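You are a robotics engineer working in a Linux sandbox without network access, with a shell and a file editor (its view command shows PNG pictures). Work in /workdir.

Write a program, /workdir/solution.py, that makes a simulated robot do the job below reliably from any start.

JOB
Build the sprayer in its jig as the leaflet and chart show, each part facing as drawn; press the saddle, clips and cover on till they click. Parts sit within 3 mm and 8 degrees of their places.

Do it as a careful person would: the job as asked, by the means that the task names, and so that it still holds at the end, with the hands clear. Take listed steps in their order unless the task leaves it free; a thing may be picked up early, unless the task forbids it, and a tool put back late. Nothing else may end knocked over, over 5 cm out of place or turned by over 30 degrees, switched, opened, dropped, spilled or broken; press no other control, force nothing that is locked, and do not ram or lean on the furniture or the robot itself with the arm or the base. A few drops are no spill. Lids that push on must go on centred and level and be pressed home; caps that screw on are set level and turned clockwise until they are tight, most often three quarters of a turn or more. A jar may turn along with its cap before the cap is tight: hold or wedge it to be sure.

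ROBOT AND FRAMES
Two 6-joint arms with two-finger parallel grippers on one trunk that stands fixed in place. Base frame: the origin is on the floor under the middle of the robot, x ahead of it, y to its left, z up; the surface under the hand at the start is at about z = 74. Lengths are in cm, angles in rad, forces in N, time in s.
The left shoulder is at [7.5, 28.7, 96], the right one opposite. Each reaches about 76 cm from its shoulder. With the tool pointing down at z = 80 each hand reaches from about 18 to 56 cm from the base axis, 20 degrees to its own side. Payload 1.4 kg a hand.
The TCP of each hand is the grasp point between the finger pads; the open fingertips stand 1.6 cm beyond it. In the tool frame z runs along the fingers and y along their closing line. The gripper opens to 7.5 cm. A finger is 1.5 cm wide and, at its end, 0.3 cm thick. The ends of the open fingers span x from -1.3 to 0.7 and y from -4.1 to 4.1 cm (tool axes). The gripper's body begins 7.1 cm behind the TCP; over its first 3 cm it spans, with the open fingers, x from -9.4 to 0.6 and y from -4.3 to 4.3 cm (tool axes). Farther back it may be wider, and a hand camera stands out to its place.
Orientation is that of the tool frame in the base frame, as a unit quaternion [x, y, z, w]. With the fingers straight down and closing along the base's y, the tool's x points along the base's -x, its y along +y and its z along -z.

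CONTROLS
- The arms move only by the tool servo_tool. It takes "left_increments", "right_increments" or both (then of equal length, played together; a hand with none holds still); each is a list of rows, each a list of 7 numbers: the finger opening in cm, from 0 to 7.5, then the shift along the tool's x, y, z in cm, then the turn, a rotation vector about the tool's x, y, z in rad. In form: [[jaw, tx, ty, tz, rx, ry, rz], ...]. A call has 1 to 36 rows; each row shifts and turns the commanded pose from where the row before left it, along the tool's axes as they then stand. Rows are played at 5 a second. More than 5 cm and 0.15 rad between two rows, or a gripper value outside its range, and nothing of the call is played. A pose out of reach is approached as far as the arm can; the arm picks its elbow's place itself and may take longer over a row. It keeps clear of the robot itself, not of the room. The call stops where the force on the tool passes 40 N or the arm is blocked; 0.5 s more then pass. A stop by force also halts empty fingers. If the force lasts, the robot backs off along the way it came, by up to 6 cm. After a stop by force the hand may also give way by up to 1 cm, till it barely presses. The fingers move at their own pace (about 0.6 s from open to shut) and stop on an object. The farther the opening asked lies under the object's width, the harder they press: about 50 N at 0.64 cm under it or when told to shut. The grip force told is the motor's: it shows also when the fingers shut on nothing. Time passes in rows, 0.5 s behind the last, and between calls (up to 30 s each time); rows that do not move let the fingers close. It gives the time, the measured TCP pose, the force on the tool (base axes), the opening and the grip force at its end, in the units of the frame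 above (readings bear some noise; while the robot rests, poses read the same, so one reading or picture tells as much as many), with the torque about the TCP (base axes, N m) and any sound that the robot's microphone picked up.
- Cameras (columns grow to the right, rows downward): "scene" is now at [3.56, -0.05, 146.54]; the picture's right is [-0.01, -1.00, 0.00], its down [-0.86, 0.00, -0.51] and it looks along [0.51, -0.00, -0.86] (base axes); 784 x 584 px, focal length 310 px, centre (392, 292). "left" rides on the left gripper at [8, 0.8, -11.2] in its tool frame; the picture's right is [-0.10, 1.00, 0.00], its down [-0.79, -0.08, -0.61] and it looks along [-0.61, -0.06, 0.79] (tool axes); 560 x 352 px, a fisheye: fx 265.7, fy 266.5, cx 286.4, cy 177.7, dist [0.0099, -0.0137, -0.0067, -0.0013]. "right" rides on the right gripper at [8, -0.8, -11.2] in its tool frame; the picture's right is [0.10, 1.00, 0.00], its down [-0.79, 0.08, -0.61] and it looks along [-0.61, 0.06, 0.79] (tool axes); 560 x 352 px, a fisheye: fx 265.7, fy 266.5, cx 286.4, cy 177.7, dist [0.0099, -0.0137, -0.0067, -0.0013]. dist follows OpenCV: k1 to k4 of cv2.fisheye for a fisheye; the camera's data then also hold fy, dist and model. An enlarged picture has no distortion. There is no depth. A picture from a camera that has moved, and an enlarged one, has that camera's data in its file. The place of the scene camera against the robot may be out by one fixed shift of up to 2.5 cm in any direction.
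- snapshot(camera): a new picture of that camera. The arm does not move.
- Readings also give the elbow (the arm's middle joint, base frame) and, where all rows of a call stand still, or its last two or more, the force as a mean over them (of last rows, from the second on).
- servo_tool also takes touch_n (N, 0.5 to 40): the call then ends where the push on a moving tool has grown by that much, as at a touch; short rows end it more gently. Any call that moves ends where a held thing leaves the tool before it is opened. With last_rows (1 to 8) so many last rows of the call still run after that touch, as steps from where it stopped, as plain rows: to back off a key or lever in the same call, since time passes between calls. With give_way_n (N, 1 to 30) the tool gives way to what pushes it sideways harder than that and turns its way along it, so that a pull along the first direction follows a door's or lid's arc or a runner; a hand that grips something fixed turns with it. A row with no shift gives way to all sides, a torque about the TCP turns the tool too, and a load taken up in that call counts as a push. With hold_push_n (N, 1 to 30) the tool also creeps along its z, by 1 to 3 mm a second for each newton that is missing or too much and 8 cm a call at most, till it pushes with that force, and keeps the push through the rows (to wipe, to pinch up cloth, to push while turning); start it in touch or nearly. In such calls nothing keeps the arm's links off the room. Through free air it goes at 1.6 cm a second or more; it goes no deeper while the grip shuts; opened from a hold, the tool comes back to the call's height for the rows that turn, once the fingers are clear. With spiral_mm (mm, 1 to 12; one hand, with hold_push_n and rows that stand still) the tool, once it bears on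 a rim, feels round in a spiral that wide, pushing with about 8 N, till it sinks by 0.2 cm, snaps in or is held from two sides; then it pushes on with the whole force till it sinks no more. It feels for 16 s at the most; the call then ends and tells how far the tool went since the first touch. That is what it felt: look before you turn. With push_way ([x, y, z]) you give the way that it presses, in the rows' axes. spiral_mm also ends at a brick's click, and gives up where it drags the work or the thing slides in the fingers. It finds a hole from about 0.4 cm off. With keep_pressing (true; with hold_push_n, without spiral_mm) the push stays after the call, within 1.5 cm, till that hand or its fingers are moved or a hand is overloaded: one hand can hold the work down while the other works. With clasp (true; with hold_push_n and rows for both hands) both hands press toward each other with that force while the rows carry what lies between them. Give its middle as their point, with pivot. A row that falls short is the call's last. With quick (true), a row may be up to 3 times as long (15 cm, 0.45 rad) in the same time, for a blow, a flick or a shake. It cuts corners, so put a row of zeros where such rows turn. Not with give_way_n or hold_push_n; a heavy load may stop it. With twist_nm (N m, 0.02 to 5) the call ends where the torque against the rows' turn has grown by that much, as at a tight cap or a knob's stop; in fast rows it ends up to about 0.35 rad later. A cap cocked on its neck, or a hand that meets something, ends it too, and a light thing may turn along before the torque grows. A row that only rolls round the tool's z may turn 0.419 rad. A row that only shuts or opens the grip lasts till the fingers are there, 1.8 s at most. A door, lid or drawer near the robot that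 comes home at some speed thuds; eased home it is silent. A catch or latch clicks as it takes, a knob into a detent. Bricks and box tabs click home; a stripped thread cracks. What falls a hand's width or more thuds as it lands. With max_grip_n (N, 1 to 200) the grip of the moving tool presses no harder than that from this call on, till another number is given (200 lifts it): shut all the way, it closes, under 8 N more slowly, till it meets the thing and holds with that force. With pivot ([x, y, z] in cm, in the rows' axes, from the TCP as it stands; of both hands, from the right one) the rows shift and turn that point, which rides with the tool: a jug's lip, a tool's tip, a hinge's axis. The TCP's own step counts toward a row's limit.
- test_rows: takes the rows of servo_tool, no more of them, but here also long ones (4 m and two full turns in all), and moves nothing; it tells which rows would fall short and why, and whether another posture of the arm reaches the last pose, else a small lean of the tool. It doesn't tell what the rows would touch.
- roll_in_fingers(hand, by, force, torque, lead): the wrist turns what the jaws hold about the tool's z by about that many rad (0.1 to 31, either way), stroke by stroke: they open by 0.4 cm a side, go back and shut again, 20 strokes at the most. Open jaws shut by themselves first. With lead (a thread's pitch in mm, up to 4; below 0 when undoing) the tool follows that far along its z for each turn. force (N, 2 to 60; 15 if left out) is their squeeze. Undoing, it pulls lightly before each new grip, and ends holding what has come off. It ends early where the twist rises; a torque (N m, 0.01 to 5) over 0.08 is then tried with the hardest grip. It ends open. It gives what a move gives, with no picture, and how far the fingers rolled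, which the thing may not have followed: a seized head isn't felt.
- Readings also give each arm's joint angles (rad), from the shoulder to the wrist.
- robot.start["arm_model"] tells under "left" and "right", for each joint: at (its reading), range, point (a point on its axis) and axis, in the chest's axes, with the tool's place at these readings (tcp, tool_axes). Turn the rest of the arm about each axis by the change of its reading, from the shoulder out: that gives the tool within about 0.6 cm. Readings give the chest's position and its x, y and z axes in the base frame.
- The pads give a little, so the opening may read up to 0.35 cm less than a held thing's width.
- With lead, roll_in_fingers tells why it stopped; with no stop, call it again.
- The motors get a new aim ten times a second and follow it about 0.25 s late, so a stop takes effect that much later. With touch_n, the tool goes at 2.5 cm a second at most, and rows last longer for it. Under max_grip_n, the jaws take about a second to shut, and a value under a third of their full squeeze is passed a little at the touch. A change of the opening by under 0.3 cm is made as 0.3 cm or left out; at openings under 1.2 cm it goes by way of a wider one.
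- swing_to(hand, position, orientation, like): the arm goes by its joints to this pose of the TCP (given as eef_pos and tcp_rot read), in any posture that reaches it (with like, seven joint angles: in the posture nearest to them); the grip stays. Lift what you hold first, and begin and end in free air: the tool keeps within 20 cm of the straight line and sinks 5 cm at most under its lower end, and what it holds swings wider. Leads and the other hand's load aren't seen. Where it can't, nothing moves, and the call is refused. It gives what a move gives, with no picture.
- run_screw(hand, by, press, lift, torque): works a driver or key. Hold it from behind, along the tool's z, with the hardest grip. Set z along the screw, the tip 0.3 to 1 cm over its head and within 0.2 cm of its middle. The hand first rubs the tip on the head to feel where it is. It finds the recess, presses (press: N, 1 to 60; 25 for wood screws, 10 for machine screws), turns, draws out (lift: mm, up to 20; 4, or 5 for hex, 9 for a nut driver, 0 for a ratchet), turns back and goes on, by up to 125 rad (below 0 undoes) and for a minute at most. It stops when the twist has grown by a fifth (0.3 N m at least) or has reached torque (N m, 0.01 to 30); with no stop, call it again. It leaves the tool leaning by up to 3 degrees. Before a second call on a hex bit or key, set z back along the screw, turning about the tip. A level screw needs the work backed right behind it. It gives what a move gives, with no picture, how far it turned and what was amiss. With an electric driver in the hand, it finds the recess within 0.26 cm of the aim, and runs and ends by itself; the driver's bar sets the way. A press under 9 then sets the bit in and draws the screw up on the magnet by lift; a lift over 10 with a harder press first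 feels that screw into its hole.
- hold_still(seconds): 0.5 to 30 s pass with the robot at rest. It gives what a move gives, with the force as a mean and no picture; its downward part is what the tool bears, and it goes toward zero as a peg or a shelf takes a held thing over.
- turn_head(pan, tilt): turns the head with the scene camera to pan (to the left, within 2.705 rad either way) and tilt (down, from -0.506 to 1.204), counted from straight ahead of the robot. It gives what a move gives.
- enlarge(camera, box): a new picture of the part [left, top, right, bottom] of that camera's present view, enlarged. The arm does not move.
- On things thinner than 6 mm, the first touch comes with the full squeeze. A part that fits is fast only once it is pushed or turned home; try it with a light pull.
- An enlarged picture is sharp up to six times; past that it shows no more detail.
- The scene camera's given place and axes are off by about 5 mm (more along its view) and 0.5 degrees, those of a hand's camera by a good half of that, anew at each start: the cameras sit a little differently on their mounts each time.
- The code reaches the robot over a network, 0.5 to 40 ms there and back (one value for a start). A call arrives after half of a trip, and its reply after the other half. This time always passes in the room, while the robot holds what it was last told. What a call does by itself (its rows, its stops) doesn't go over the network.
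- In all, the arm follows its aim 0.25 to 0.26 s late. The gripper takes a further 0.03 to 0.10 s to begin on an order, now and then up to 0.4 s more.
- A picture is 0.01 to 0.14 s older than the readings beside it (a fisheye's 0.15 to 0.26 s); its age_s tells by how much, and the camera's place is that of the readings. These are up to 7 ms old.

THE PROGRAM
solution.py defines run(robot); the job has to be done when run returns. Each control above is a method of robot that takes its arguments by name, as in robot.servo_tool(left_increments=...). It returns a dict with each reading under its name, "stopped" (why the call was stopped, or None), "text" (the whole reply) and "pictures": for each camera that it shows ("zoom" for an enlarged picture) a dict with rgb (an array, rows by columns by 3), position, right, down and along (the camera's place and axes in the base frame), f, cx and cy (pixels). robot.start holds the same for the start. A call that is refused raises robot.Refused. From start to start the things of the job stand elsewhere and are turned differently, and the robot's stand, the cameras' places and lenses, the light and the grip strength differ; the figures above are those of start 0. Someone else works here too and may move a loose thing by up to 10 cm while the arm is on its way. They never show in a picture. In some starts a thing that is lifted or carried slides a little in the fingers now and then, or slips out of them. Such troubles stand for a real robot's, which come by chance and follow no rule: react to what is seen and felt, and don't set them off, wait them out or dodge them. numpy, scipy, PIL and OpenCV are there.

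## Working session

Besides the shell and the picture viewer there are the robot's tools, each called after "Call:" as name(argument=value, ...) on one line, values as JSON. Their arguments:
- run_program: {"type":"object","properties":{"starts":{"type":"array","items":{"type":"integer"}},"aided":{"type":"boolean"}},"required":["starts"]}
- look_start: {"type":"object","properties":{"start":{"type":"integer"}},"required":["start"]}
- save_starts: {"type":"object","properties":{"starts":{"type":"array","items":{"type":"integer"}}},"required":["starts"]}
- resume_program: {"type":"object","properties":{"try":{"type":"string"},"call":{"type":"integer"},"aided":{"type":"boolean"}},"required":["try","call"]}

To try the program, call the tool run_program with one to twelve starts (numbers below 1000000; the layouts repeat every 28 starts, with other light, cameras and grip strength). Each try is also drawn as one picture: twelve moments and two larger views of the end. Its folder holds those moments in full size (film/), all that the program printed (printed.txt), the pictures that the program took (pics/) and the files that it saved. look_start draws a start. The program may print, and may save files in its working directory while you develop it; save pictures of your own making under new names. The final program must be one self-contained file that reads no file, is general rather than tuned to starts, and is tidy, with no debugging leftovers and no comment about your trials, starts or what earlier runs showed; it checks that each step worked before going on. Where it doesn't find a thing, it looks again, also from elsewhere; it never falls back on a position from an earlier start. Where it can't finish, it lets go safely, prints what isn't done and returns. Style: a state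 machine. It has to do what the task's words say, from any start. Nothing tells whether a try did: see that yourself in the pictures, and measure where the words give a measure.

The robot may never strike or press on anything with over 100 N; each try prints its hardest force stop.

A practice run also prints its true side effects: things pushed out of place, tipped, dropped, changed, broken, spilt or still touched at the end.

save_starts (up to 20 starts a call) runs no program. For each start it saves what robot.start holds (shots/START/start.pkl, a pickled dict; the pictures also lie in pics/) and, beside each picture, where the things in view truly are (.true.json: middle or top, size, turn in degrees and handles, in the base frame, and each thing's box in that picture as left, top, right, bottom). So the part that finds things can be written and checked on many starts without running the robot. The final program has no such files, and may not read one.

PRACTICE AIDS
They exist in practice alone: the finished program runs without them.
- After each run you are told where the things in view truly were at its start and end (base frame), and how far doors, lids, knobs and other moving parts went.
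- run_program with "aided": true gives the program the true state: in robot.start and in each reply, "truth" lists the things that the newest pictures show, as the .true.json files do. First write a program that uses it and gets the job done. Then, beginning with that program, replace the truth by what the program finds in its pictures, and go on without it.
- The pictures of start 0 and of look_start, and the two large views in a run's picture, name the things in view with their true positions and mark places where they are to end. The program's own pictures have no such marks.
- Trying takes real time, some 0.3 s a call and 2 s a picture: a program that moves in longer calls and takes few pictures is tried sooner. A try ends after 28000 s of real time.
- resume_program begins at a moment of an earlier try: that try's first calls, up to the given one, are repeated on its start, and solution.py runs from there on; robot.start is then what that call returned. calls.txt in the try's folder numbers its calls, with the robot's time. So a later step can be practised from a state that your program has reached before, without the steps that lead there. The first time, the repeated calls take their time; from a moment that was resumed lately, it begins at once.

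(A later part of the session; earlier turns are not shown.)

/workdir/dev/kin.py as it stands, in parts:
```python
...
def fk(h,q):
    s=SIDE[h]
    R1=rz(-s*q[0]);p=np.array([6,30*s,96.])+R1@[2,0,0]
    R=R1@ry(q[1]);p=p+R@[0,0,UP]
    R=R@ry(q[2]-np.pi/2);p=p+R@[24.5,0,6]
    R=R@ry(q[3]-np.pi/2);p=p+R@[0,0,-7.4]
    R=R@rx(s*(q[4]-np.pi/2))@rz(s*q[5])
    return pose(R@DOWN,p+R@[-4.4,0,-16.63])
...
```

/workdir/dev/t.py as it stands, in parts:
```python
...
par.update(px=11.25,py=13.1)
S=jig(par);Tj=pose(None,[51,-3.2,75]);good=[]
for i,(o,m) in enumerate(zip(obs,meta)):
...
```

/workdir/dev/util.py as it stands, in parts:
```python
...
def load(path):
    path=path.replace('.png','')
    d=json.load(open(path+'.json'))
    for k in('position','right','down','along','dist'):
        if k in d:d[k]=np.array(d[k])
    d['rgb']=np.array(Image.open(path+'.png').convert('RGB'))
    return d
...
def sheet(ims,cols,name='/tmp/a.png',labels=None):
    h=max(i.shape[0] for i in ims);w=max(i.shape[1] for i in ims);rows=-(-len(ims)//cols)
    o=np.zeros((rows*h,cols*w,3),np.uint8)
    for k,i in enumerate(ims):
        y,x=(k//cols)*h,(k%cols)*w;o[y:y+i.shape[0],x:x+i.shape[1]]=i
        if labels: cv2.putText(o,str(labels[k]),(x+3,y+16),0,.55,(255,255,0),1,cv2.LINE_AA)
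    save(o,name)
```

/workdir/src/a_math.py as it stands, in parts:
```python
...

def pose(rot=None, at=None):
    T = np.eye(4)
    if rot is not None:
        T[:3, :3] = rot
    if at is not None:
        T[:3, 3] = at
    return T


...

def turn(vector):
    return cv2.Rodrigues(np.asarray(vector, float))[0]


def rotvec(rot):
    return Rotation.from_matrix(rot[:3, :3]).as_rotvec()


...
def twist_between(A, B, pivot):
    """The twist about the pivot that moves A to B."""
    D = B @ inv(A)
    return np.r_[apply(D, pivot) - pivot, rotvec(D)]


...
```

```bash
cd /workdir; python - <<'E'
import re
s=open('src/a_math.py').read()
a=s.index('def pose(');b=s.index('def turn(')
s=s[:a]+'''def pose(rot=np.eye(3), at=(0, 0, 0)):
    """A 4 x 4 rigid motion, or a stack of them."""
    rot, at = np.asarray(rot), np.asarray(at)
    T = np.zeros(np.broadcast_shapes(rot.shape[:-2], at.shape[:-1]) + (4, 4))
    T[..., :3, :3], T[..., :3, 3], T[..., 3, 3] = rot, at, 1
    return T


def inv(T):
    back = np.swapaxes(T[..., :3, :3], -1, -2)
    return pose(back, -(back @ T[..., :3, 3:])[..., 0])


def apply(T, points):
    """Points moved by a pose; a stack of poses gives a stack of point sets."""
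    points = np.asarray(points)
    at = T[..., None, :3, 3] if T.ndim > 2 and points.ndim > 1 else T[..., :3, 3]
    return points @ np.swapaxes(T[..., :3, :3], -1, -2) + at


def shifted(T, by):
    return pose(T[..., :3, :3], T[..., :3, 3] + by)


def norm(v):
    return float(np.linalg.norm(v))


def unit(v):
    v = np.asarray(v, float)
    return v / (np.linalg.norm(v, axis=-1, keepdims=True) + 1e-12)


def spin(axis, angle):
    """Rotation about the axis with this number, for one angle or an array of them."""
    i, j = (axis + 1) % 3, (axis + 2) % 3
    rot = np.zeros(np.shape(angle) + (3, 3))
    rot[..., axis, axis] = 1
    rot[..., i, i] = rot[..., j, j] = np.cos(angle)
    rot[..., j, i] = np.sin(angle)
    rot[..., i, j] = -rot[..., j, i]
    return rot


def rx(angle):
    return spin(0, angle)


def ry(angle):
    return spin(1, angle)


def rz(angle):
    return spin(2, angle)


'''+s[b:]
open('src/a_math.py','w').write(s)
E
sed -i 's/pose(None,/pose(np.eye(3),/g' dev/m_*.py
cat > src/d_arm.py <<'E'
# ---------------------------------------------------------------- arm kinematics

SIDES = {'left': 1, 'right': -1}
DOWN = np.diag([-1.0, 1.0, -1.0])
JOINT_LO = np.array([-2.583, -1.535, 0.035, -1.535, 0.035, -2.059])
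JOINT_HI = np.array([3.019, 2.059, 3.054, 1.535, 3.106, 2.059])
UPPER_ARM, FOREARM, CRANK = 26.4, math.hypot(24.5, 6), math.atan2(6, 24.5)
WRIST_TO_TCP = np.array([-4.4, 0, -16.63])


def shoulder(side):
    return np.array([6, 30 * side, 96.0])


def chain(side, q):
    """The tool's pose, and a point on and the direction of each joint's axis."""
    q = np.asarray(q)
    rot = rz(-side * q[..., 0])
    points = [shoulder(side) + 0 * rot[..., 0], shoulder(side) + 2 * rot[..., 0]]
    axes = [-side * rot[..., 2]] + [rot[..., 1]] * 3
    for angle, link in ((q[..., 1], (0, 0, UPPER_ARM)), (q[..., 2] - np.pi / 2, (24.5, 0, 6)),
                        (q[..., 3] - np.pi / 2, (0, 0, -7.4))):
        rot = rot @ ry(angle)
        points.append(points[-1] + rot @ link)
    axes.append(side * rot[..., 0])
    rot = rot @ rx(side * (q[..., 4] - np.pi / 2)) @ rz(side * q[..., 5])
    T = pose(rot @ DOWN, points[-1] + rot @ WRIST_TO_TCP)
    return T, np.stack(points + points[-1:], -2), np.stack(axes + [side * rot[..., 2]], -2)


def forward(side, q):
    return chain(side, q)[0]


def jacobian(side, q, point):
    """The twist about a point that each joint gives the tool."""
    _, points, axes = chain(side, q)
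    return np.r_[np.cross(axes, point - points).T, axes.T]


def inverse(side, T):
    """Joint angles for a tool pose, and by how many cm the arm could reach farther."""
    rot = T[..., :3, :3] @ DOWN
    x, y, z = np.moveaxis(T[..., :3, 3] - rot @ WRIST_TO_TCP - shoulder(side), -1, 0)
    heading = np.arctan2(y, x)
    local = rz(-heading) @ rot
    pitch = np.arctan2(local[..., 0, 2], local[..., 2, 2])
    out, up = np.hypot(x, y) - 2 + 7.4 * np.sin(pitch), z + 7.4 * np.cos(pitch)
    span = np.hypot(out, up)
    bend = np.arccos(np.clip((span ** 2 - UPPER_ARM ** 2 - FOREARM ** 2) / (2 * UPPER_ARM * FOREARM), -1, 1))
    lean = np.arctan2(out, up) - np.arctan2(FOREARM * np.sin(bend), UPPER_ARM + FOREARM * np.cos(bend))
    q = np.stack([-side * heading, lean, bend + CRANK, pitch + np.pi - lean - bend - CRANK,
                  np.pi / 2 - side * np.arcsin(np.clip(local[..., 1, 2], -1, 1)),
                  side * np.arctan2(local[..., 1, 0], local[..., 1, 1])], -1)
    return q, UPPER_ARM + FOREARM - span
E
cat > dev/rec.py <<'E'


# ---- development recorder (not part of the final program)
import pickle as _pk, time as _tm
np.set_printoptions(precision=3, suppress=True, linewidth=170)
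class Recorder:
    def __init__(s, robot):
        s._r = robot; s.start = robot.start; s.Refused = robot.Refused; s.n = 0
        s._f = open('calls.pkl', 'wb'); s._put('start', {}, robot.start); s.last = robot.start; s.tag = None
    def _put(s, name, k, r):
        r = dict(r)
        if 'pictures' in r: r['pictures'] = {c: {a: b for a, b in p.items() if a != 'rgb'} for c, p in r['pictures'].items()}
        _pk.dump((name, k, r, getattr(s, 'tag', None)), s._f); s._f.flush()
    def __getattr__(s, name):
        f = getattr(s._r, name)
        def g(**k):
            try: r = f(**k)
            except s.Refused as e:
                s._put(name, k, {'refused': str(e)}); raise
            s.n += 1; s._put(name, k, r); s.last = r
            return r
        return g
E
cat > dev/x2.py <<'E'
class X:
    def __init__(s,robot):
        s.robot=Recorder(robot);s.r=robot.start
        s.cmd={h:s.read(h) for h in SIDES};s.jaw={h:7.5 for h in SIDES}
    def read(s,h): return pose(Rotation.from_quat(s.r[h+'_tcp_rot']).as_matrix(),s.r[h+'_eef_pos'])
    def q(s,h): return np.array(s.r[h+'_joint angles'])[[0,1,3,4,5,6]]
    def call(s,name,tag=None,**k):
        s.robot.tag=(tag,{h:s.cmd[h].copy() for h in SIDES});r=getattr(s.robot,name)(**k)
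        if 'left_eef_pos' in r:s.r=r
        return r
    def play(s,P,pad=0,tag=None,**k):
        n=max(len(v) for v in P.values())+pad;R={}
        for h,Ts in P.items():
            rows=[];A=s.cmd[h]
            for B in Ts:
                D=inv(A)@B;rows.append([float(v) for v in(s.jaw[h],*D[:3,3],*rotvec(D))]);A=B
            R[h]=rows+[[s.jaw[h],0,0,0,0,0,0]]*(n-len(rows));s.cmd[h]=A.copy()
        for i in range(0,n,36): r=s.call('servo_tool',tag,**{h+'_increments':R[h][i:i+36] for h in R},**k)
        if r['stopped']: print('stopped',r['text'][:400])
        return r
    def path(s,h,T,v=4,w=.14,lift=0):
        sd=SIDES[h];A=s.cmd[h];qa,qb=inverse(sd,A)[0],inverse(sd,T)[0];n=1
        assert ok(h,T),(T,inverse(sd,T))
        while True:
            f=np.arange(1,n+1)/n;Ts=forward(sd,qa+(qb-qa)*f[:,None])
            Ts[:,2,3]=np.maximum(Ts[:,2,3],A[2,3]*(1-f)+T[2,3]*f+lift*np.sin(np.pi*f));Ts[-1]=T
            D=inv(np.r_[A[None],Ts[:-1]])@Ts
            if all(norm(d[:3,3])<v and norm(rotvec(d))<w for d in D):return list(Ts)
            n+=1
    def go(s,h,T,jaw=None,v=4,w=.14,lift=0,**k):
        if jaw is not None:s.jaw[h]=jaw
        return s.play({h:s.path(h,T,v,w,lift)},**k)
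    def park(s,lift=0): s.play({h:s.path(h,tool([24,58*SIDES[h],100]),lift=lift) for h in SIDES})
    def zoom_at(s,cam,P,k,tag=None):
        c=apply(inv(s.read(cam)@CAM(cam)),P);w=k/c[2]/2
        def fish(x,y):
            r=math.hypot(x,y)+1e-9;th=math.atan(r);return 286.4+265.7*th*x/r,177.7+266.5*th*y/r
        x,y=c[0]/c[2],c[1]/c[2]
        (u0,v0),(u1,v1)=fish(x-w,y),fish(x+w,y);v=min(max((v0+v1)/2,10),342)
        return s.call('enlarge',tag,camera=cam,box=[int(max(u0,0)),int(v-10),int(min(u1,560)),int(v+10)])['pictures']['zoom']
def ok(h,T):
    q,a=inverse(SIDES[h],T);return a>.05 and min((q-JOINT_LO).min(),(JOINT_HI-q).min())>.02
def CAM(h):
    s=SIDES[h];r=unit([-.098*s,.995,0]);a=unit([-.609,-.06*s,.791])
    return pose(np.stack([r,np.cross(a,r),a],1),[8,.8*s,-11.18])
def tool(p,yaw=0,tilt=0,side=0,az=None):
    yaw,tilt,side=np.radians([yaw,tilt,side]);az=yaw if az is None else np.radians(az)
    return pose(rz(az)@ry(-tilt)@rx(side)@rz(yaw-az)@DOWN,p)
def at(P,off,yaw,tilt,side=0,az=None):
    T=tool([0,0,0],yaw,tilt,side,az);T[:3,3]=np.array(P)-T[:3,:3]@off;return T
E
cat > dev/mkx.sh <<'E'
#!/bin/bash
cd /workdir/dev
cat ../src/a_math.py ../src/d_arm.py rec.py x2.py $1 > ../solution.py
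E
chmod +x dev/mkx.sh
cat > dev/e4.py <<'E'
def run(robot):
    x=X(robot);t0=_tm.time()
    x.park()
    r=x.call('turn_head',pan=0,tilt=1.0)
    p=r['pictures']['scene'] if r.get('pictures') else x.call('snapshot',camera='scene')['pictures']['scene']
    w=round(p['f']*784/1760);h=int(w*584/784)
    for j in(-1,0):
        for i in(-2,-1,0,1):
            x.call('enlarge','tile',camera='scene',box=[392+i*w,292+j*h,392+(i+1)*w,292+(j+1)*h])
    print('real',round(_tm.time()-t0),t0%1000)
E
dev/mkx.sh e4.py; cd dev; python - <<'E'
from lib import *
import kin
q=np.random.rand(5,6)+[0,0,.5,-.5,1,0]
for h,s in SIDES.items():
    T=forward(s,q);print(np.abs(T[2]-kin.fk(h,q[2])).max(),np.abs(inverse(s,T)[0]-q).max())
    J=jacobian(s,q[0],T[0][:3,3]);print(np.abs(J-np.stack([twist_between(T[0],forward(s,q[0]+1e-6*e),T[0][:3,3])/1e-6 for e in np.eye(6)],1)).max())
E
```

```text
0.0 7.771561172376096e-16
2.6300441916760064e-05
0.0 7.771561172376096e-16
2.6300441916760064e-05
```

Call:
run_program(starts=[28,29,30,31,32,33], aided=true)

```text
start 28: the program crashed; ended at 0 s after 0 calls; force stops 0; side effects: none; picture: runs/009_start28/film.png
truly, at the start (base frame, cm): lower shell middle [58.9, 27.9, 75.8], turned -93.0 degrees; pump motor middle [39.7, 12.3, 75.3], turned 53.0 degrees; water pump middle [33.3, 13.5, 75.7], turned -171.0 degrees; inline filter middle [36.4, 18.2, 75.7], turned -15.0 degrees; inlet valve middle [34.3, 42.0, 75.6], turned -11.0 degrees; lamp board middle [35.7, 30.0, 76.4], turned -90.0 degrees; brass jet middle [35.4, 5.6, 74.8], turned -95.0 degrees; battery cell middle [34.0, 0.0, 74.9], turned -122.0 degrees; control board middle [38.4, -33.2, 76.1], turned -84.0 degrees; charging board middle [41.6,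 -39.1, 76.1], turned -84.0 degrees; trigger switch middle [57.8, -20.0, 75.1], turned -51.0 degrees; motor saddle middle [42.4, 43.7, 74.6], turned -127.0 degrees; cell clip middle [35.8, -19.1, 74.6], turned 64.0 degrees; cell clip middle [33.2, -10.8, 74.6], turned 110.0 degrees; vented cover middle [56.7, -34.3, 75.3], turned -92.0 degrees; kitting board middle [38.3, 27.5, 75.0], turned -90.0 degrees
truly, at the end (base frame, cm): lower shell middle [58.9, 27.9, 75.8], turned -93.0 degrees; pump motor middle [39.7, 12.3, 75.3], turned 53.0 degrees; water pump middle [33.3, 13.5, 75.7], turned -171.0 degrees; inline filter middle [36.4, 18.2, 75.7], turned -15.0 degrees; inlet valve middle [34.3, 42.0, 75.6], turned -11.0 degrees; lamp board middle [35.7, 30.0, 76.4], turned -90.0 degrees; brass jet middle [35.4, 5.6, 74.8], turned -95.0 degrees; battery cell middle [34.0, 0.0, 74.9], turned -122.0 degrees; control board middle [38.4, -33.2, 76.1], turned -84.0 degrees; charging board middle [41.6, -39.1, 76.1], turned -84.0 degrees; trigger switch middle [57.8, -20.0, 75.1], turned -51.0 degrees; motor saddle middle [42.4, 43.7, 74.6], turned -127.0 degrees; cell clip middle [35.8, -19.1, 74.6], turned 64.0 degrees; cell clip middle [33.2, -10.8, 74.6], turned 110.0 degrees; vented cover middle [56.7, -34.3, 75.3], turned -92.0 degrees; kitting board middle [38.3, 27.5, 75.0], turned -90.0 degrees
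Traceback (most recent call last):
  File "solution.py", line 251, in run
    x=X(robot);t0=_tm.time()
  File "solution.py", line 202, in __init__
    s.robot=Recorder(robot);s.r=robot.start
            ~~~~~~~~^^^^^^^
  File "solution.py", line 186, in __init__
    s._f = open('calls.pkl', 'wb'); s._put('start', {}, robot.start); s.last = robot.start; s.tag = None
                                    ~~~~~~^^^^^^^^^^^^^^^^^^^^^^^^^^
  File "solution.py", line 190, in _put
    _pk.dump((name, k, r, getattr(s, 'tag', None)), s._f); s._f.flush()
    ~~~~~~~~^^^^^^^^^^^^^^^^^^^^^^^^^^^^^^^^^^^^^^^^^^^^^
AttributeError: Can't get local object 'Recorder.__getattr__.<locals>.g'

start 29: the program crashed; ended at 0 s after 0 calls; force stops 0; side effects: none; picture: runs/009_start29/film.png
truly, at the start (base frame, cm): lower shell middle [54.8, 32.3, 75.8], turned -89.0 degrees; pump motor middle [46.1, 49.1, 75.3], turned 149.0 degrees; water pump middle [56.4, 14.1, 76.3], turned -67.0 degrees; inline filter middle [48.6, -1.6, 75.9], turned 55.0 degrees; inlet valve middle [47.4, 17.9, 75.0], turned 177.0 degrees; lamp board middle [35.7, 35.0, 76.4], turned -90.0 degrees; brass jet middle [49.0, 7.3, 75.8], turned 59.0 degrees; battery cell middle [33.1, 3.2, 74.9], turned 6.0 degrees; control board middle [39.4, -25.8, 76.1], turned -88.0 degrees; charging board middle [42.2, -31.8, 76.1], turned -88.0 degrees; trigger switch middle [36.0, -41.4, 75.9], turned -151.0 degrees; motor saddle middle [32.6, 15.0, 74.6], turned 164.0 degrees; cell clip middle [31.8, -9.6, 74.6], turned -127.0 degrees; cell clip middle [30.0, -31.3, 74.6], turned -50.0 degrees; vented cover middle [60.3, -21.5, 75.3], turned 6.0 degrees; kitting board middle [38.3, 32.5, 75.0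], turned -90.0 degrees
truly, at the end (base frame, cm): lower shell middle [54.8, 32.3, 75.8], turned -89.0 degrees; pump motor middle [46.1, 49.1, 75.3], turned 149.0 degrees; water pump middle [56.4, 14.1, 76.3], turned -67.0 degrees; inline filter middle [48.6, -1.6, 75.9], turned 55.0 degrees; inlet valve middle [47.4, 17.9, 75.0], turned 177.0 degrees; lamp board middle [35.7, 35.0, 76.4], turned -90.0 degrees; brass jet middle [49.0, 7.3, 75.8], turned 59.0 degrees; battery cell middle [33.1, 3.2, 74.9], turned 6.0 degrees; control board middle [39.4, -25.8, 76.1], turned -88.0 degrees; charging board middle [42.2, -31.8, 76.1], turned -88.0 degrees; trigger switch middle [36.0, -41.4, 75.9], turned -151.0 degrees; motor saddle middle [32.6, 15.0, 74.6], turned 164.0 degrees; cell clip middle [31.8, -9.6, 74.6], turned -127.0 degrees; cell clip middle [30.0, -31.3, 74.6], turned -50.0 degrees; vented cover middle [60.3, -21.5, 75.3], turned 6.0 degrees; kitting board middle [38.3, 32.5, 75.0], turned -90.0 degrees
Traceback (most recent call last):
  File "solution.py", line 251, in run
    x=X(robot);t0=_tm.time()
  File "solution.py", line 202, in __init__
    s.robot=Recorder(robot);s.r=robot.start
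            ~~~~~~~~^^^^^^^
  File "solution.py", line 186, in __init__
    s._f = open('calls.pkl', 'wb'); s._put('start', {}, robot.start); s.last = robot.start; s.tag = None
                                    ~~~~~~^^^^^^^^^^^^^^^^^^^^^^^^^^
  File "solution.py", line 190, in _put
    _pk.dump((name, k, r, getattr(s, 'tag', None)), s._f); s._f.flush()
    ~~~~~~~~^^^^^^^^^^^^^^^^^^^^^^^^^^^^^^^^^^^^^^^^^^^^^
AttributeError: Can't get local object 'Recorder.__getattr__.<locals>.g'

start 30: the program crashed; ended at 0 s after 0 calls; force stops 0; side effects: none; picture: runs/009_start30/film.png
truly, at the start (base frame, cm): lower shell middle [61.5, 35.3, 75.8], turned -95.0 degrees; pump motor middle [45.7, 53.0, 75.3], turned -138.0 degrees; water pump middle [61.2, 13.8, 76.3], turned -102.0 degrees; inline filter middle [56.6, -3.3, 75.9], turned -108.0 degrees; inlet valve middle [45.7, 32.8, 75.8], turned 32.0 degrees; lamp board middle [40.1, 34.1, 76.4], turned -87.0 degrees; brass jet middle [40.2, 1.7, 74.8], turned -85.0 degrees; battery cell middle [46.2, -2.6, 75.9], turned -76.0 degrees; control board middle [43.3, -23.8, 76.1], turned -90.0 degrees; charging board middle [45.9, -30.0, 76.1], turned -90.0 degrees; trigger switch middle [46.5, -16.6, 75.9], turned 116.0 degrees; motor saddle middle [37.4, -7.8, 74.6], turned 38.0 degrees; cell clip middle [36.0, -35.3, 74.6], turned -5.0 degrees; cell clip middle [53.9, -15.3, 74.6], turned -41.0 degrees; vented cover middle [61.5, -33.5, 75.3], turned -82.0 degrees; kitting board middle [42.9, 31.7, 75.0], turned -87.0 degrees
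truly, at the end (base frame, cm): lower shell middle [61.5, 35.3, 75.8], turned -95.0 degrees; pump motor middle [45.7, 53.0, 75.3], turned -138.0 degrees; water pump middle [61.2, 13.8, 76.3], turned -102.0 degrees; inline filter middle [56.6, -3.3, 75.9], turned -108.0 degrees; inlet valve middle [45.7, 32.8, 75.8], turned 32.0 degrees; lamp board middle [40.1, 34.1, 76.4], turned -87.0 degrees; brass jet middle [40.2, 1.7, 74.8], turned -85.0 degrees; battery cell middle [46.2, -2.6, 75.9], turned -76.0 degrees; control board middle [43.3, -23.8, 76.1], turned -90.0 degrees; charging board middle [45.9, -30.0, 76.1], turned -90.0 degrees; trigger switch middle [46.5, -16.6, 75.9], turned 116.0 degrees; motor saddle middle [37.4, -7.8, 74.6], turned 38.0 degrees; cell clip middle [36.0, -35.3, 74.6], turned -5.0 degrees; cell clip middle [53.9, -15.3, 74.6], turned -41.0 degrees; vented cover middle [61.5, -33.5, 75.3], turned -82.0 degrees; kitting board middle [42.9, 31.7, 75.0], turned -87.0 degrees
Traceback (most recent call last):
  File "solution.py", line 251, in run
    x=X(robot);t0=_tm.time()
  File "solution.py", line 202, in __init__
    s.robot=Recorder(robot);s.r=robot.start
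            ~~~~~~~~^^^^^^^
  File "solution.py", line 186, in __init__
    s._f = open('calls.pkl', 'wb'); s._put('start', {}, robot.start); s.last = robot.start; s.tag = None
                                    ~~~~~~^^^^^^^^^^^^^^^^^^^^^^^^^^
  File "solution.py", line 190, in _put
    _pk.dump((name, k, r, getattr(s, 'tag', None)), s._f); s._f.flush()
    ~~~~~~~~^^^^^^^^^^^^^^^^^^^^^^^^^^^^^^^^^^^^^^^^^^^^^
AttributeError: Can't get local object 'Recorder.__getattr__.<locals>.g'

start 31: the program crashed; ended at 0 s after 0 calls; force stops 0; side effects: none; picture: runs/009_start31/film.png
truly, at the start (base frame, cm): lower shell middle [56.0, 19.8, 75.8], turned -97.0 degrees; pump motor middle [49.7, 42.2, 75.3], turned 25.0 degrees; water pump middle [28.3, -9.4, 75.3], turned -134.0 degrees; inline filter middle [63.5, -5.6, 74.9], turned -103.0 degrees; inlet valve middle [37.8, 33.1, 75.5], turned -8.0 degrees; lamp board middle [28.9, 30.3, 76.4], turned -86.0 degrees; brass jet middle [27.6, 33.4, 75.6], turned -21.0 degrees; battery cell middle [45.0, -7.4, 75.9], turned -145.0 degrees; control board middle [33.9, -30.8, 76.1], turned -90.0 degrees; charging board middle [36.5, -36.9, 76.1], turned -90.0 degrees; trigger switch middle [29.9, -54.0, 75.1], turned 134.0 degrees; motor saddle middle [30.2, 8.6, 74.6], turned 171.0 degrees; cell clip middle [26.2, -35.3, 74.6], turned -113.0 degrees; cell clip middle [55.8, -21.6, 74.6], turned 49.0 degrees; vented cover middle [54.1, -36.1, 75.3], turned -89.0 degrees; kitting board middle [33.9, -35.4, 75.0], turned -90.0 degrees
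truly, at the end (base frame, cm): lower shell middle [56.0, 19.8, 75.8], turned -97.0 degrees; pump motor middle [49.7, 42.2, 75.3], turned 25.0 degrees; water pump middle [28.3, -9.4, 75.3], turned -134.0 degrees; inline filter middle [63.5, -5.6, 74.9], turned -103.0 degrees; inlet valve middle [37.8, 33.1, 75.5], turned -8.0 degrees; lamp board middle [28.9, 30.3, 76.4], turned -86.0 degrees; brass jet middle [27.6, 33.4, 75.6], turned -21.0 degrees; battery cell middle [45.0, -7.4, 75.9], turned -145.0 degrees; control board middle [33.9, -30.8, 76.1], turned -90.0 degrees; charging board middle [36.5, -36.9, 76.1], turned -90.0 degrees; trigger switch middle [29.9, -54.0, 75.1], turned 134.0 degrees; motor saddle middle [30.2, 8.6, 74.6], turned 171.0 degrees; cell clip middle [26.2, -35.3, 74.6], turned -113.0 degrees; cell clip middle [55.8, -21.6, 74.6], turned 49.0 degrees; vented cover middle [54.1, -36.1, 75.3], turned -89.0 degrees; kitting board middle [33.9, -35.4, 75.0], turned -90.0 degrees
Traceback (most recent call last):
  File "solution.py", line 251, in run
    x=X(robot);t0=_tm.time()
  File "solution.py", line 202, in __init__
    s.robot=Recorder(robot);s.r=robot.start
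            ~~~~~~~~^^^^^^^
  File "solution.py", line 186, in __init__
    s._f = open('calls.pkl', 'wb'); s._put('start', {}, robot.start); s.last = robot.start; s.tag = None
                                    ~~~~~~^^^^^^^^^^^^^^^^^^^^^^^^^^
  File "solution.py", line 190, in _put
    _pk.dump((name, k, r, getattr(s, 'tag', None)), s._f); s._f.flush()
    ~~~~~~~~^^^^^^^^^^^^^^^^^^^^^^^^^^^^^^^^^^^^^^^^^^^^^
AttributeError: Can't get local object 'Recorder.__getattr__.<locals>.g'

start 32: the program crashed; ended at 0 s after 0 calls; force stops 0; side effects: none; picture: runs/009_start32/film.png
truly, at the start (base frame, cm): lower shell middle [63.4, 36.1, 75.8], turned -98.0 degrees; pump motor middle [44.8, 49.5, 76.1], turned -85.0 degrees; water pump middle [35.0, 43.2, 75.3], turned -90.0 degrees; inline filter middle [52.5, -1.4, 75.9], turned -26.0 degrees; inlet valve middle [48.4, 56.1, 75.0], turned -163.0 degrees; lamp board middle [40.7, 40.0, 76.4], turned -90.0 degrees; brass jet middle [42.6, 57.1, 74.8], turned 17.0 degrees; battery cell middle [53.9, 10.9, 75.9], turned -89.0 degrees; control board middle [41.7, -19.7, 76.1], turned -83.0 degrees; charging board middle [45.1, -25.5, 76.1], turned -83.0 degrees; trigger switch middle [34.9, -26.5, 74.3], turned -110.0 degrees; motor saddle middle [49.0, 36.2, 75.0], turned -52.0 degrees; cell clip middle [39.2, -43.0, 74.6], turned 71.0 degrees; cell clip middle [44.3, -3.3, 75.2], turned -44.0 degrees; vented cover middle [63.2, -25.4, 75.3], turned -83.0 degrees; kitting board middle [43.3, 37.5, 75.0], turned -90.0 degrees
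truly, at the end (base frame, cm): lower shell middle [63.4, 36.1, 75.8], turned -98.0 degrees; pump motor middle [44.8, 49.5, 76.1], turned -85.0 degrees; water pump middle [35.0, 43.2, 75.3], turned -90.0 degrees; inline filter middle [52.5, -1.4, 75.9], turned -26.0 degrees; inlet valve middle [48.4, 56.1, 75.0], turned -163.0 degrees; lamp board middle [40.7, 40.0, 76.4], turned -90.0 degrees; brass jet middle [42.6, 57.1, 74.8], turned 17.0 degrees; battery cell middle [53.9, 10.9, 75.9], turned -89.0 degrees; control board middle [41.7, -19.7, 76.1], turned -83.0 degrees; charging board middle [45.1, -25.5, 76.1], turned -83.0 degrees; trigger switch middle [34.9, -26.5, 74.3], turned -110.0 degrees; motor saddle middle [49.0, 36.2, 75.0], turned -52.0 degrees; cell clip middle [39.2, -43.0, 74.6], turned 71.0 degrees; cell clip middle [44.3, -3.3, 75.2], turned -44.0 degrees; vented cover middle [63.2, -25.4, 75.3], turned -83.0 degrees; kitting board middle [43.3, 37.5, 75.0], turned -90.0 degrees
Traceback (most recent call last):
  File "solution.py", line 251, in run
    x=X(robot);t0=_tm.time()
  File "solution.py", line 202, in __init__
    s.robot=Recorder(robot);s.r=robot.start
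            ~~~~~~~~^^^^^^^
  File "solution.py", line 186, in __init__
    s._f = open('calls.pkl', 'wb'); s._put('start', {}, robot.start); s.last = robot.start; s.tag = None
                                    ~~~~~~^^^^^^^^^^^^^^^^^^^^^^^^^^
  File "solution.py", line 190, in _put
    _pk.dump((name, k, r, getattr(s, 'tag', None)), s._f); s._f.flush()
    ~~~~~~~~^^^^^^^^^^^^^^^^^^^^^^^^^^^^^^^^^^^^^^^^^^^^^
AttributeError: Can't get local object 'Recorder.__getattr__.<locals>.g'

start 33: the program crashed; ended at 0 s after 0 calls; force stops 0; side effects: none; picture: runs/009_start33/film.png
truly, at the start (base frame, cm): lower shell middle [59.4, 24.3, 75.8], turned -90.0 degrees; pump motor middle [45.9, 20.1, 75.3], turned -156.0 degrees; water pump middle [40.9, 12.5, 76.3], turned -163.0 degrees; inline filter middle [36.5, -5.4, 74.9], turned 103.0 degrees; inlet valve middle [34.5, 49.4, 75.0], turned 77.0 degrees; lamp board middle [35.7, 35.0, 76.4], turned -90.0 degrees; brass jet middle [33.7, -11.3, 74.8], turned -50.0 degrees; battery cell middle [60.6, -1.2, 75.9], turned 107.0 degrees; control board middle [38.3, -23.8, 76.1], turned -90.0 degrees; charging board middle [40.9, -30.0, 76.1], turned -90.0 degrees; trigger switch middle [30.5, -19.6, 75.1], turned -92.0 degrees; motor saddle middle [29.8, 29.4, 74.6], turned 137.0 degrees; cell clip middle [40.3, -51.4, 74.6], turned -135.0 degrees; cell clip middle [38.2, -13.6, 74.6], turned -180.0 degrees; vented cover middle [59.8, -23.8, 75.3], turned -87.0 degrees; kitting board middle [38.3, 32.5, 75.0], turned -90.0 degrees
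truly, at the end (base frame, cm): lower shell middle [59.4, 24.3, 75.8], turned -90.0 degrees; pump motor middle [45.9, 20.1, 75.3], turned -156.0 degrees; water pump middle [40.9, 12.5, 76.3], turned -163.0 degrees; inline filter middle [36.5, -5.4, 74.9], turned 103.0 degrees; inlet valve middle [34.5, 49.4, 75.0], turned 77.0 degrees; lamp board middle [35.7, 35.0, 76.4], turned -90.0 degrees; brass jet middle [33.7, -11.3, 74.8], turned -50.0 degrees; battery cell middle [60.6, -1.2, 75.9], turned 107.0 degrees; control board middle [38.3, -23.8, 76.1], turned -90.0 degrees; charging board middle [40.9, -30.0, 76.1], turned -90.0 degrees; trigger switch middle [30.5, -19.6, 75.1], turned -92.0 degrees; motor saddle middle [29.8, 29.4, 74.6], turned 137.0 degrees; cell clip middle [40.3, -51.4, 74.6], turned -135.0 degrees; cell clip middle [38.2, -13.6, 74.6], turned -180.0 degrees; vented cover middle [59.8, -23.8, 75.3], turned -87.0 degrees; kitting board middle [38.3, 32.5, 75.0], turned -90.0 degrees
Traceback (most recent call last):
  File "solution.py", line 251, in run
    x=X(robot);t0=_tm.time()
  File "solution.py", line 202, in __init__
    s.robot=Recorder(robot);s.r=robot.start
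            ~~~~~~~~^^^^^^^
  File "solution.py", line 186, in __init__
    s._f = open('calls.pkl', 'wb'); s._put('start', {}, robot.start); s.last = robot.start; s.tag = None
                                    ~~~~~~^^^^^^^^^^^^^^^^^^^^^^^^^^
  File "solution.py", line 190, in _put
    _pk.dump((name, k, r, getattr(s, 'tag', None)), s._f); s._f.flush()
    ~~~~~~~~^^^^^^^^^^^^^^^^^^^^^^^^^^^^^^^^^^^^^^^^^^^^^
AttributeError: Can't get local object 'Recorder.__getattr__.<locals>.g'
```

```bash
cd /workdir; sed -i "s/s._f = open('calls.pkl', 'wb'); s._put/s.tag = None; s._f = open('calls.pkl', 'wb'); s._put/" dev/rec.py
cat > dev/e5.py <<'E'
def run(robot):
    x=X(robot);t0=_tm.time()
    x.park()
    r=x.call('turn_head',pan=0,tilt=1.0)
    p=r['pictures']['scene'] if r.get('pictures') else x.call('snapshot',camera='scene')['pictures']['scene']
    w=p['f']*784/1760;h=w*584/784
    for j in(-1,0):
        for i in(-2,-1,0,1):
            z=x.call('enlarge','tile',camera='scene',box=[392+i*w,292+j*h,392+(i+1)*w,292+(j+1)*h])['pictures']['zoom']
    print(z['f'],z['cx'],z['cy'])
    # camera body seen from the other hand
    x.go('right',tool([42,-16,100],75,45),pad=2)
    for yaw in(-10,-100,80):
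        x.go('left',tool([43,10,90],yaw,0),pad=2,jaw=0)
        x.zoom_at('right',[42,10,101],36,'body')
    x.go('right',tool([24,-58,100]),lift=3)
    # pressing on the jig plate
    for P,yaw,tilt in(([46,-9,75],-40,0),([52,-9,75],0,35),([46,-9,75],60,10)):
        h='left';T=at(P,[0,0,1.6],yaw,tilt)
        if not ok(h,T): print('skip');continue
        x.go(h,shifted(T,[0,0,3]),pad=2,lift=2,tag='above')
        for dz in(1.5,.5,0,-.5,-1,-1.5,-2,-3,-4,-3,-2,-1,0,1,3):
            r=x.play({h:[shifted(T,[0,0,dz])]},pad=2,tag='press')
            print(dz,(x.read(h)[:3,3]-T[:3,3]).round(2),np.round(rotvec(x.read(h)@inv(T))/DEG,1),r[h+'_contact_force'],(inverse(1,x.cmd[h])[0]-x.q(h)).round(3))
            if r['stopped']:
                x.cmd[h]=x.read(h);x.go(h,shifted(T,[0,0,3]));break
    # small steps in free air
    T=tool([56,6,83],0,30);x.go(h,T,pad=2,lift=2,tag='steps0');q0=inverse(1,T)[0]
    for d in list(range(0,21,2))+list(range(18,-21,-2))+list(range(-18,1,2)):
        x.play({h:[forward(1,q0+d*.001)]},pad=0,tag='steps')
    print('real',round(_tm.time()-t0),x.r['t'],x.robot.n)
E
dev/mkx.sh e5.py
```

```text
(no output)
```

Call:
run_program(starts=[28], aided=true)

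```text
start 28: the program ran to its end; ended at 77 s after 77 calls; force stops 0; side effects: none; picture: runs/010_start28/film.png
truly, at the start (base frame, cm): lower shell middle [58.9, 27.9, 75.8], turned -93.0 degrees; pump motor middle [39.7, 12.3, 75.3], turned 53.0 degrees; water pump middle [33.3, 13.5, 75.7], turned -171.0 degrees; inline filter middle [36.4, 18.2, 75.7], turned -15.0 degrees; inlet valve middle [34.3, 42.0, 75.6], turned -11.0 degrees; lamp board middle [35.7, 30.0, 76.4], turned -90.0 degrees; brass jet middle [35.4, 5.6, 74.8], turned -95.0 degrees; battery cell middle [34.0, 0.0, 74.9], turned -122.0 degrees; control board middle [38.4, -33.2, 76.1], turned -84.0 degrees; charging board middle [41.6, -39.1, 76.1], turned -84.0 degrees; trigger switch middle [57.8, -20.0, 75.1], turned -51.0 degrees; motor saddle middle [42.4, 43.7, 74.6], turned -127.0 degrees; cell clip middle [35.8, -19.1, 74.6], turned 64.0 degrees; cell clip middle [33.2, -10.8, 74.6], turned 110.0 degrees; vented cover middle [56.7, -34.3, 75.3], turned -92.0 degrees; kitting board middle [38.3, 27.5, 75.0], turned -90.0 degrees
truly, at the end (base frame, cm): lower shell middle [58.9, 27.9, 75.8], turned -93.0 degrees; pump motor middle [39.7, 12.3, 75.3], turned 53.0 degrees; water pump middle [33.3, 13.5, 75.7], turned -171.0 degrees; inline filter middle [36.4, 18.2, 75.7], turned -15.0 degrees; inlet valve middle [34.3, 42.0, 75.6], turned -11.0 degrees; lamp board middle [35.7, 30.0, 76.4], turned -90.0 degrees; brass jet middle [35.4, 5.6, 74.8], turned -95.0 degrees; battery cell middle [34.0, 0.0, 74.9], turned -122.0 degrees; control board middle [38.4, -33.2, 76.1], turned -84.0 degrees; charging board middle [41.6, -39.1, 76.1], turned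 -84.0 degrees; trigger switch middle [57.8, -20.0, 75.1], turned -51.0 degrees; motor saddle middle [42.4, 43.7, 74.6], turned -127.0 degrees; cell clip middle [35.8, -19.1, 74.6], turned 64.0 degrees; cell clip middle [33.2, -10.8, 74.6], turned 110.0 degrees; vented cover middle [56.7, -34.3, 75.3], turned -92.0 degrees; kitting board middle [38.3, 27.5, 75.0], turned -90.0 degrees
1760.4 -784.2 0.0
skip
1.5 [ 0.22 -0.01  2.01] [-0.5 -0.2  0.6] [-0.4, 1.0, 0.8] [ 0.004  0.009  0.002 -0.002  0.002 -0.007]
0.5 [ 0.13 -0.02  1.01] [-0.5 -0.2  0.4] [-1.1, -0.2, 0.8] [ 0.002  0.01  -0.    -0.004  0.002 -0.007]
0 [0.09 0.   0.46] [-0.5 -0.2  0.3] [3.7, -3.5, -0.1] [ 0.002  0.01  -0.004 -0.001  0.002 -0.007]
-0.5 [ 0.11 -0.01  0.34] [-0.5 -0.2  0.3] [-1.5, -0.2, 1.9] [ 0.002  0.016  0.    -0.012  0.002 -0.007]
-1 [0.13 0.01 0.31] [-0.5 -0.2  0.3] [-1.6, 0.8, 4.1] [ 0.002  0.024  0.003 -0.021 -0.    -0.005]
-1.5 [0.15 0.03 0.29] [-0.2 -0.3  0.3] [-1.7, 1.5, 5.1] [ 0.002  0.031  0.006 -0.031 -0.002 -0.004]
-2 [0.19 0.08 0.25] [-0.1 -0.5  0.3] [-2.3, 2.7, 6.2] [ 0.002  0.04   0.006 -0.041 -0.005 -0.002]
-3 [0.21 0.11 0.2 ] [ 0.2 -0.9  0.4] [-3.2, 1.9, 9.1] [-0.     0.059  0.004 -0.056 -0.016 -0.002]
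-4 [0.23 0.12 0.12] [ 0.9 -1.1  0.3] [-8.7, 6.2, 11.8] [-0.003  0.071  0.017 -0.082 -0.026  0.005]
-3 [0.26 0.14 0.18] [ 1.  -1.3  0.2] [-2.6, 0.9, 8.3] [-0.003  0.052  0.017 -0.063 -0.026  0.007]
-2 [0.26 0.14 0.22] [ 1.  -1.3  0.2] [-2.2, 1.1, 6.8] [-0.003  0.035  0.015 -0.044 -0.026  0.007]
-1 [0.25 0.16 0.29] [ 1.  -1.3  0.2] [-1.0, -1.5, 3.2] [-0.003  0.017  0.011 -0.023 -0.026  0.007]
0 [0.26 0.16 0.34] [ 0.9 -1.1  0.2] [-1.0, 0.1, 0.5] [-0.001  0.001  0.003  0.001 -0.024  0.007]
1 [0.04 0.24 0.41] [ 1.1 -0.3  0.1] [0.6, 0.4, -0.6] [-0.001 -0.013  0.     0.006 -0.016  0.005]
3 [-0.08  0.18  2.26] [ 1.  -0.1 -0.1] [-5.0, 5.5, -0.3] [-0.003 -0.008 -0.011  0.011 -0.014  0.003]
skip
real 74 76.8 77
```

```bash
cd /workdir/dev; cat >> lib.py <<'E'
def calls(run):
    """recorded calls of a run; pictures get their file name"""
    import os
    d=f'/workdir/runs/{run}';L=[];f=open(d+'/calls.pkl','rb')
    while True:
        try:L.append(pickle.load(f))
        except EOFError:break
    for n,(name,k,r,tag) in enumerate(L):
        for c,p in r.get('pictures',{}).items(): p['file']=f'{d}/pics/{n:03d}_{c}.png'
    return L
def pic(p):
    from PIL import Image
    return dict(p,rgb=np.array(Image.open(p['file']).convert('RGB')))
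def Q(r,h): return np.array(r[h+'_joint angles'])[[0,1,3,4,5,6]]
E
python - <<'E'
from lib import *
L=calls('010_start28')
print(L[-1][2]['text']);print(L[-1][2].keys(),L[-1][2]['left_eef_pos'],L[-1][2]['left_tcp_rot'])
A=[];B=[]
for n,(name,k,r,tag) in enumerate(L):
    if not tag or name!='servo_tool':continue
    qc=inverse(1,tag[1]['left'])[0];q=Q(r,'left');T=pose(Rotation.from_quat(r['left_tcp_rot']).as_matrix(),r['left_eef_pos'])
    if tag[0]=='steps0':q0=qc
    if tag[0]=='steps':print(round((qc-q0)[0]*1000),((q-q0)*1000).round(0),r['t'])
    if tag[0] in('steps','press'):
        J=jacobian(1,q,T[:3,3]);tau=-J.T@np.r_[np.array(r['left_contact_force'])/100,r['left_ft_torque']];A.append(qc-q);B.append(tau)
A=np.array(A);B=np.array(B)
for j in range(6):
    c=np.polyfit(A[:,j],B[:,j],1);print(j,c,np.std(B[:,j]-np.polyval(c,A[:,j])))
sheet([pic(r['pictures']['zoom'])['rgb'] for name,k,r,tag in L if tag and tag[0]=='body'],3)
E
```

```text
t: 76.8
left_eef_pos: [56.03, 6.12, 83.17]
left_tcp_rot: [-0.002, 0.966, -0.002, 0.259]
left_contact_force: [-1.4, 1.2, 0.0]
left_ft_torque: [0.02, 0.0, -0.02]
left_finger_gap: 0.0
left_gripper_force: 38.3
left_joint angles: [0.482, 0.941, 0.0, 1.079, 0.649, 1.803, 0.429]
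left_elbow: [26.71, 19.21, 111.59]
right_eef_pos: [24.06, -57.74, 99.99]
right_tcp_rot: [-0.002, 1.0, 0.001, 0.001]
right_contact_force: [0.4, -0.1, 0.5]
right_ft_torque: [0.0, 0.0, -0.01]
right_finger_gap: 7.49
right_gripper_force: 0.1
right_joint angles: [-0.892, 0.333, 0.0, 1.354, 1.452, 1.569, -0.895]
right_elbow: [12.71, -38.31, 120.9]
left joints allow a turn about the tool's z of: [2.443, -1.571]
chest position: [-0.0, 0.01, 95.99]
chest axes: [[1.0, 0.0, 0.0], [0.0, 1.0, 0.0], [0.0, 0.0, 1.0]]
head pan, tilt: [0.002, 1.0]
dict_keys(['stopped', 'text', 't', 'left_eef_pos', 'left_tcp_rot', 'left_contact_force', 'left_ft_torque', 'left_finger_gap', 'left_gripper_force', 'left_joint angles', 'left_elbow', 'right_eef_pos', 'right_tcp_rot', 'right_contact_force', 'right_ft_torque', 'right_finger_gap', 'right_gripper_force', 'right_joint angles', 'right_elbow', "left joints allow a turn about the tool's z of", 'chest position', 'chest axes', 'head pan, tilt', 'truth', 'pictures']) [56.03, 6.12, 83.17] [-0.002, 0.966, -0.002, 0.259]
0 [-2.  6.  3. -0.  4.  2.] 47.2
2 [ 2.  4. -1.  8.  6.  6.] 48.0
4 [ 2.  4. 10.  1.  6.  6.] 48.7
6 [ 2.  3. 15.  1.  6.  6.] 49.4
8 [ 5.  4. 13.  3.  6.  7.] 50.2
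10 [ 7.  6.  6. 15.  7.  7.] 50.9
12 [ 9.  6. 13. 10.  7.  7.] 51.6
14 [11.  8. 15. 15.  7.  7.] 52.4
16 [12. 11. 17. 20. 11. 14.] 53.1
18 [14. 11. 22. 15. 11. 14.] 53.8
20 [16. 11. 31. 15. 11. 16.] 54.5
18 [16. 11. 25. 12. 11. 18.] 55.3
16 [16. 15. 13. 19. 11. 18.] 56.1
14 [12. 15.  4. 22.  9. 16.] 56.8
12 [12. 15. 15. 10. 11. 16.] 57.5
10 [12. 17. 10. 15. 11. 16.] 58.3
8 [ 9. 15.  6. 15.  7. 16.] 59.0
6 [ 9.  4. 10.  6.  9.  7.] 59.9
4 [7. 4. 8. 3. 6. 7.] 60.7
2 [ 5.  6. -1.  8.  6.  7.] 61.4
0 [ 2.  6. -3.  3.  4.  7.] 62.1
-2 [-2.  4. -8.  1. -3.  0.] 62.9
-4 [ -3.  -1.   6. -11.  -1.   0.] 63.6
-6 [-5.  1. -8. -4. -1.  0.] 64.3
-8 [ -9.  -1. -10. -11.  -7.  -8.] 65.0
-10 [-10.  -3. -10. -13.  -7.  -8.] 65.8
-12 [-10.  -1. -18.  -7.  -7.  -8.] 66.5
-14 [-10.  -1. -24.  -4.  -7.  -8.] 67.2
-16 [-12.  -1. -27.  -6. -10. -14.] 68.0
-18 [-14.  -6. -22. -16. -10. -15.] 68.7
-20 [-17.  -6. -27. -13. -10. -17.] 69.4
-18 [-16.  -8. -22. -16. -10. -15.] 70.2
-16 [-17. -10. -13. -20. -14. -15.] 70.9
-14 [-14. -10. -13. -16. -12. -15.] 71.6
-12 [-12. -11.   1. -25. -12. -15.] 72.3
-10 [-12. -11.  -4. -16. -14. -14.] 73.1
-8 [-10. -10.   3. -16. -10.  -7.] 73.9
-6 [-10. -10.   4. -16. -10.  -7.] 74.6
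-4 [ -7. -10.  -3.  -4.  -8.  -7.] 75.3
-2 [ -5. -10.   6.  -9.  -8.  -7.] 76.1
0 [-3. -4.  3.  1. -3.  0.] 76.8
0 [32.501 -0.067] 0.34932843150290305
1 [67.836  0.021] 0.6630354085852936
2 [45.457  0.037] 1.0614952444259502
3 [ 5.728 -0.105] 0.7909083796990816
4 [ 4.558 -0.017] 0.11873746626914591
5 [4.946 0.03 ] 0.09709718741808242Traceback (most recent call last):
  File "<stdin>", line 15, in <module>
  File "/workdir/dev/lib.py", line 67, in pic
    return dict(p,rgb=np.array(Image.open(p['file']).convert('RGB')))
                               ~~~~~~~~~~^^^^^^^^^^^
    fp = builtins.open(filename, "rb")
FileNotFoundError: [Errno 2] No such file or directory: '/workdir/runs/010_start28/pics/014_zoom.png'
```

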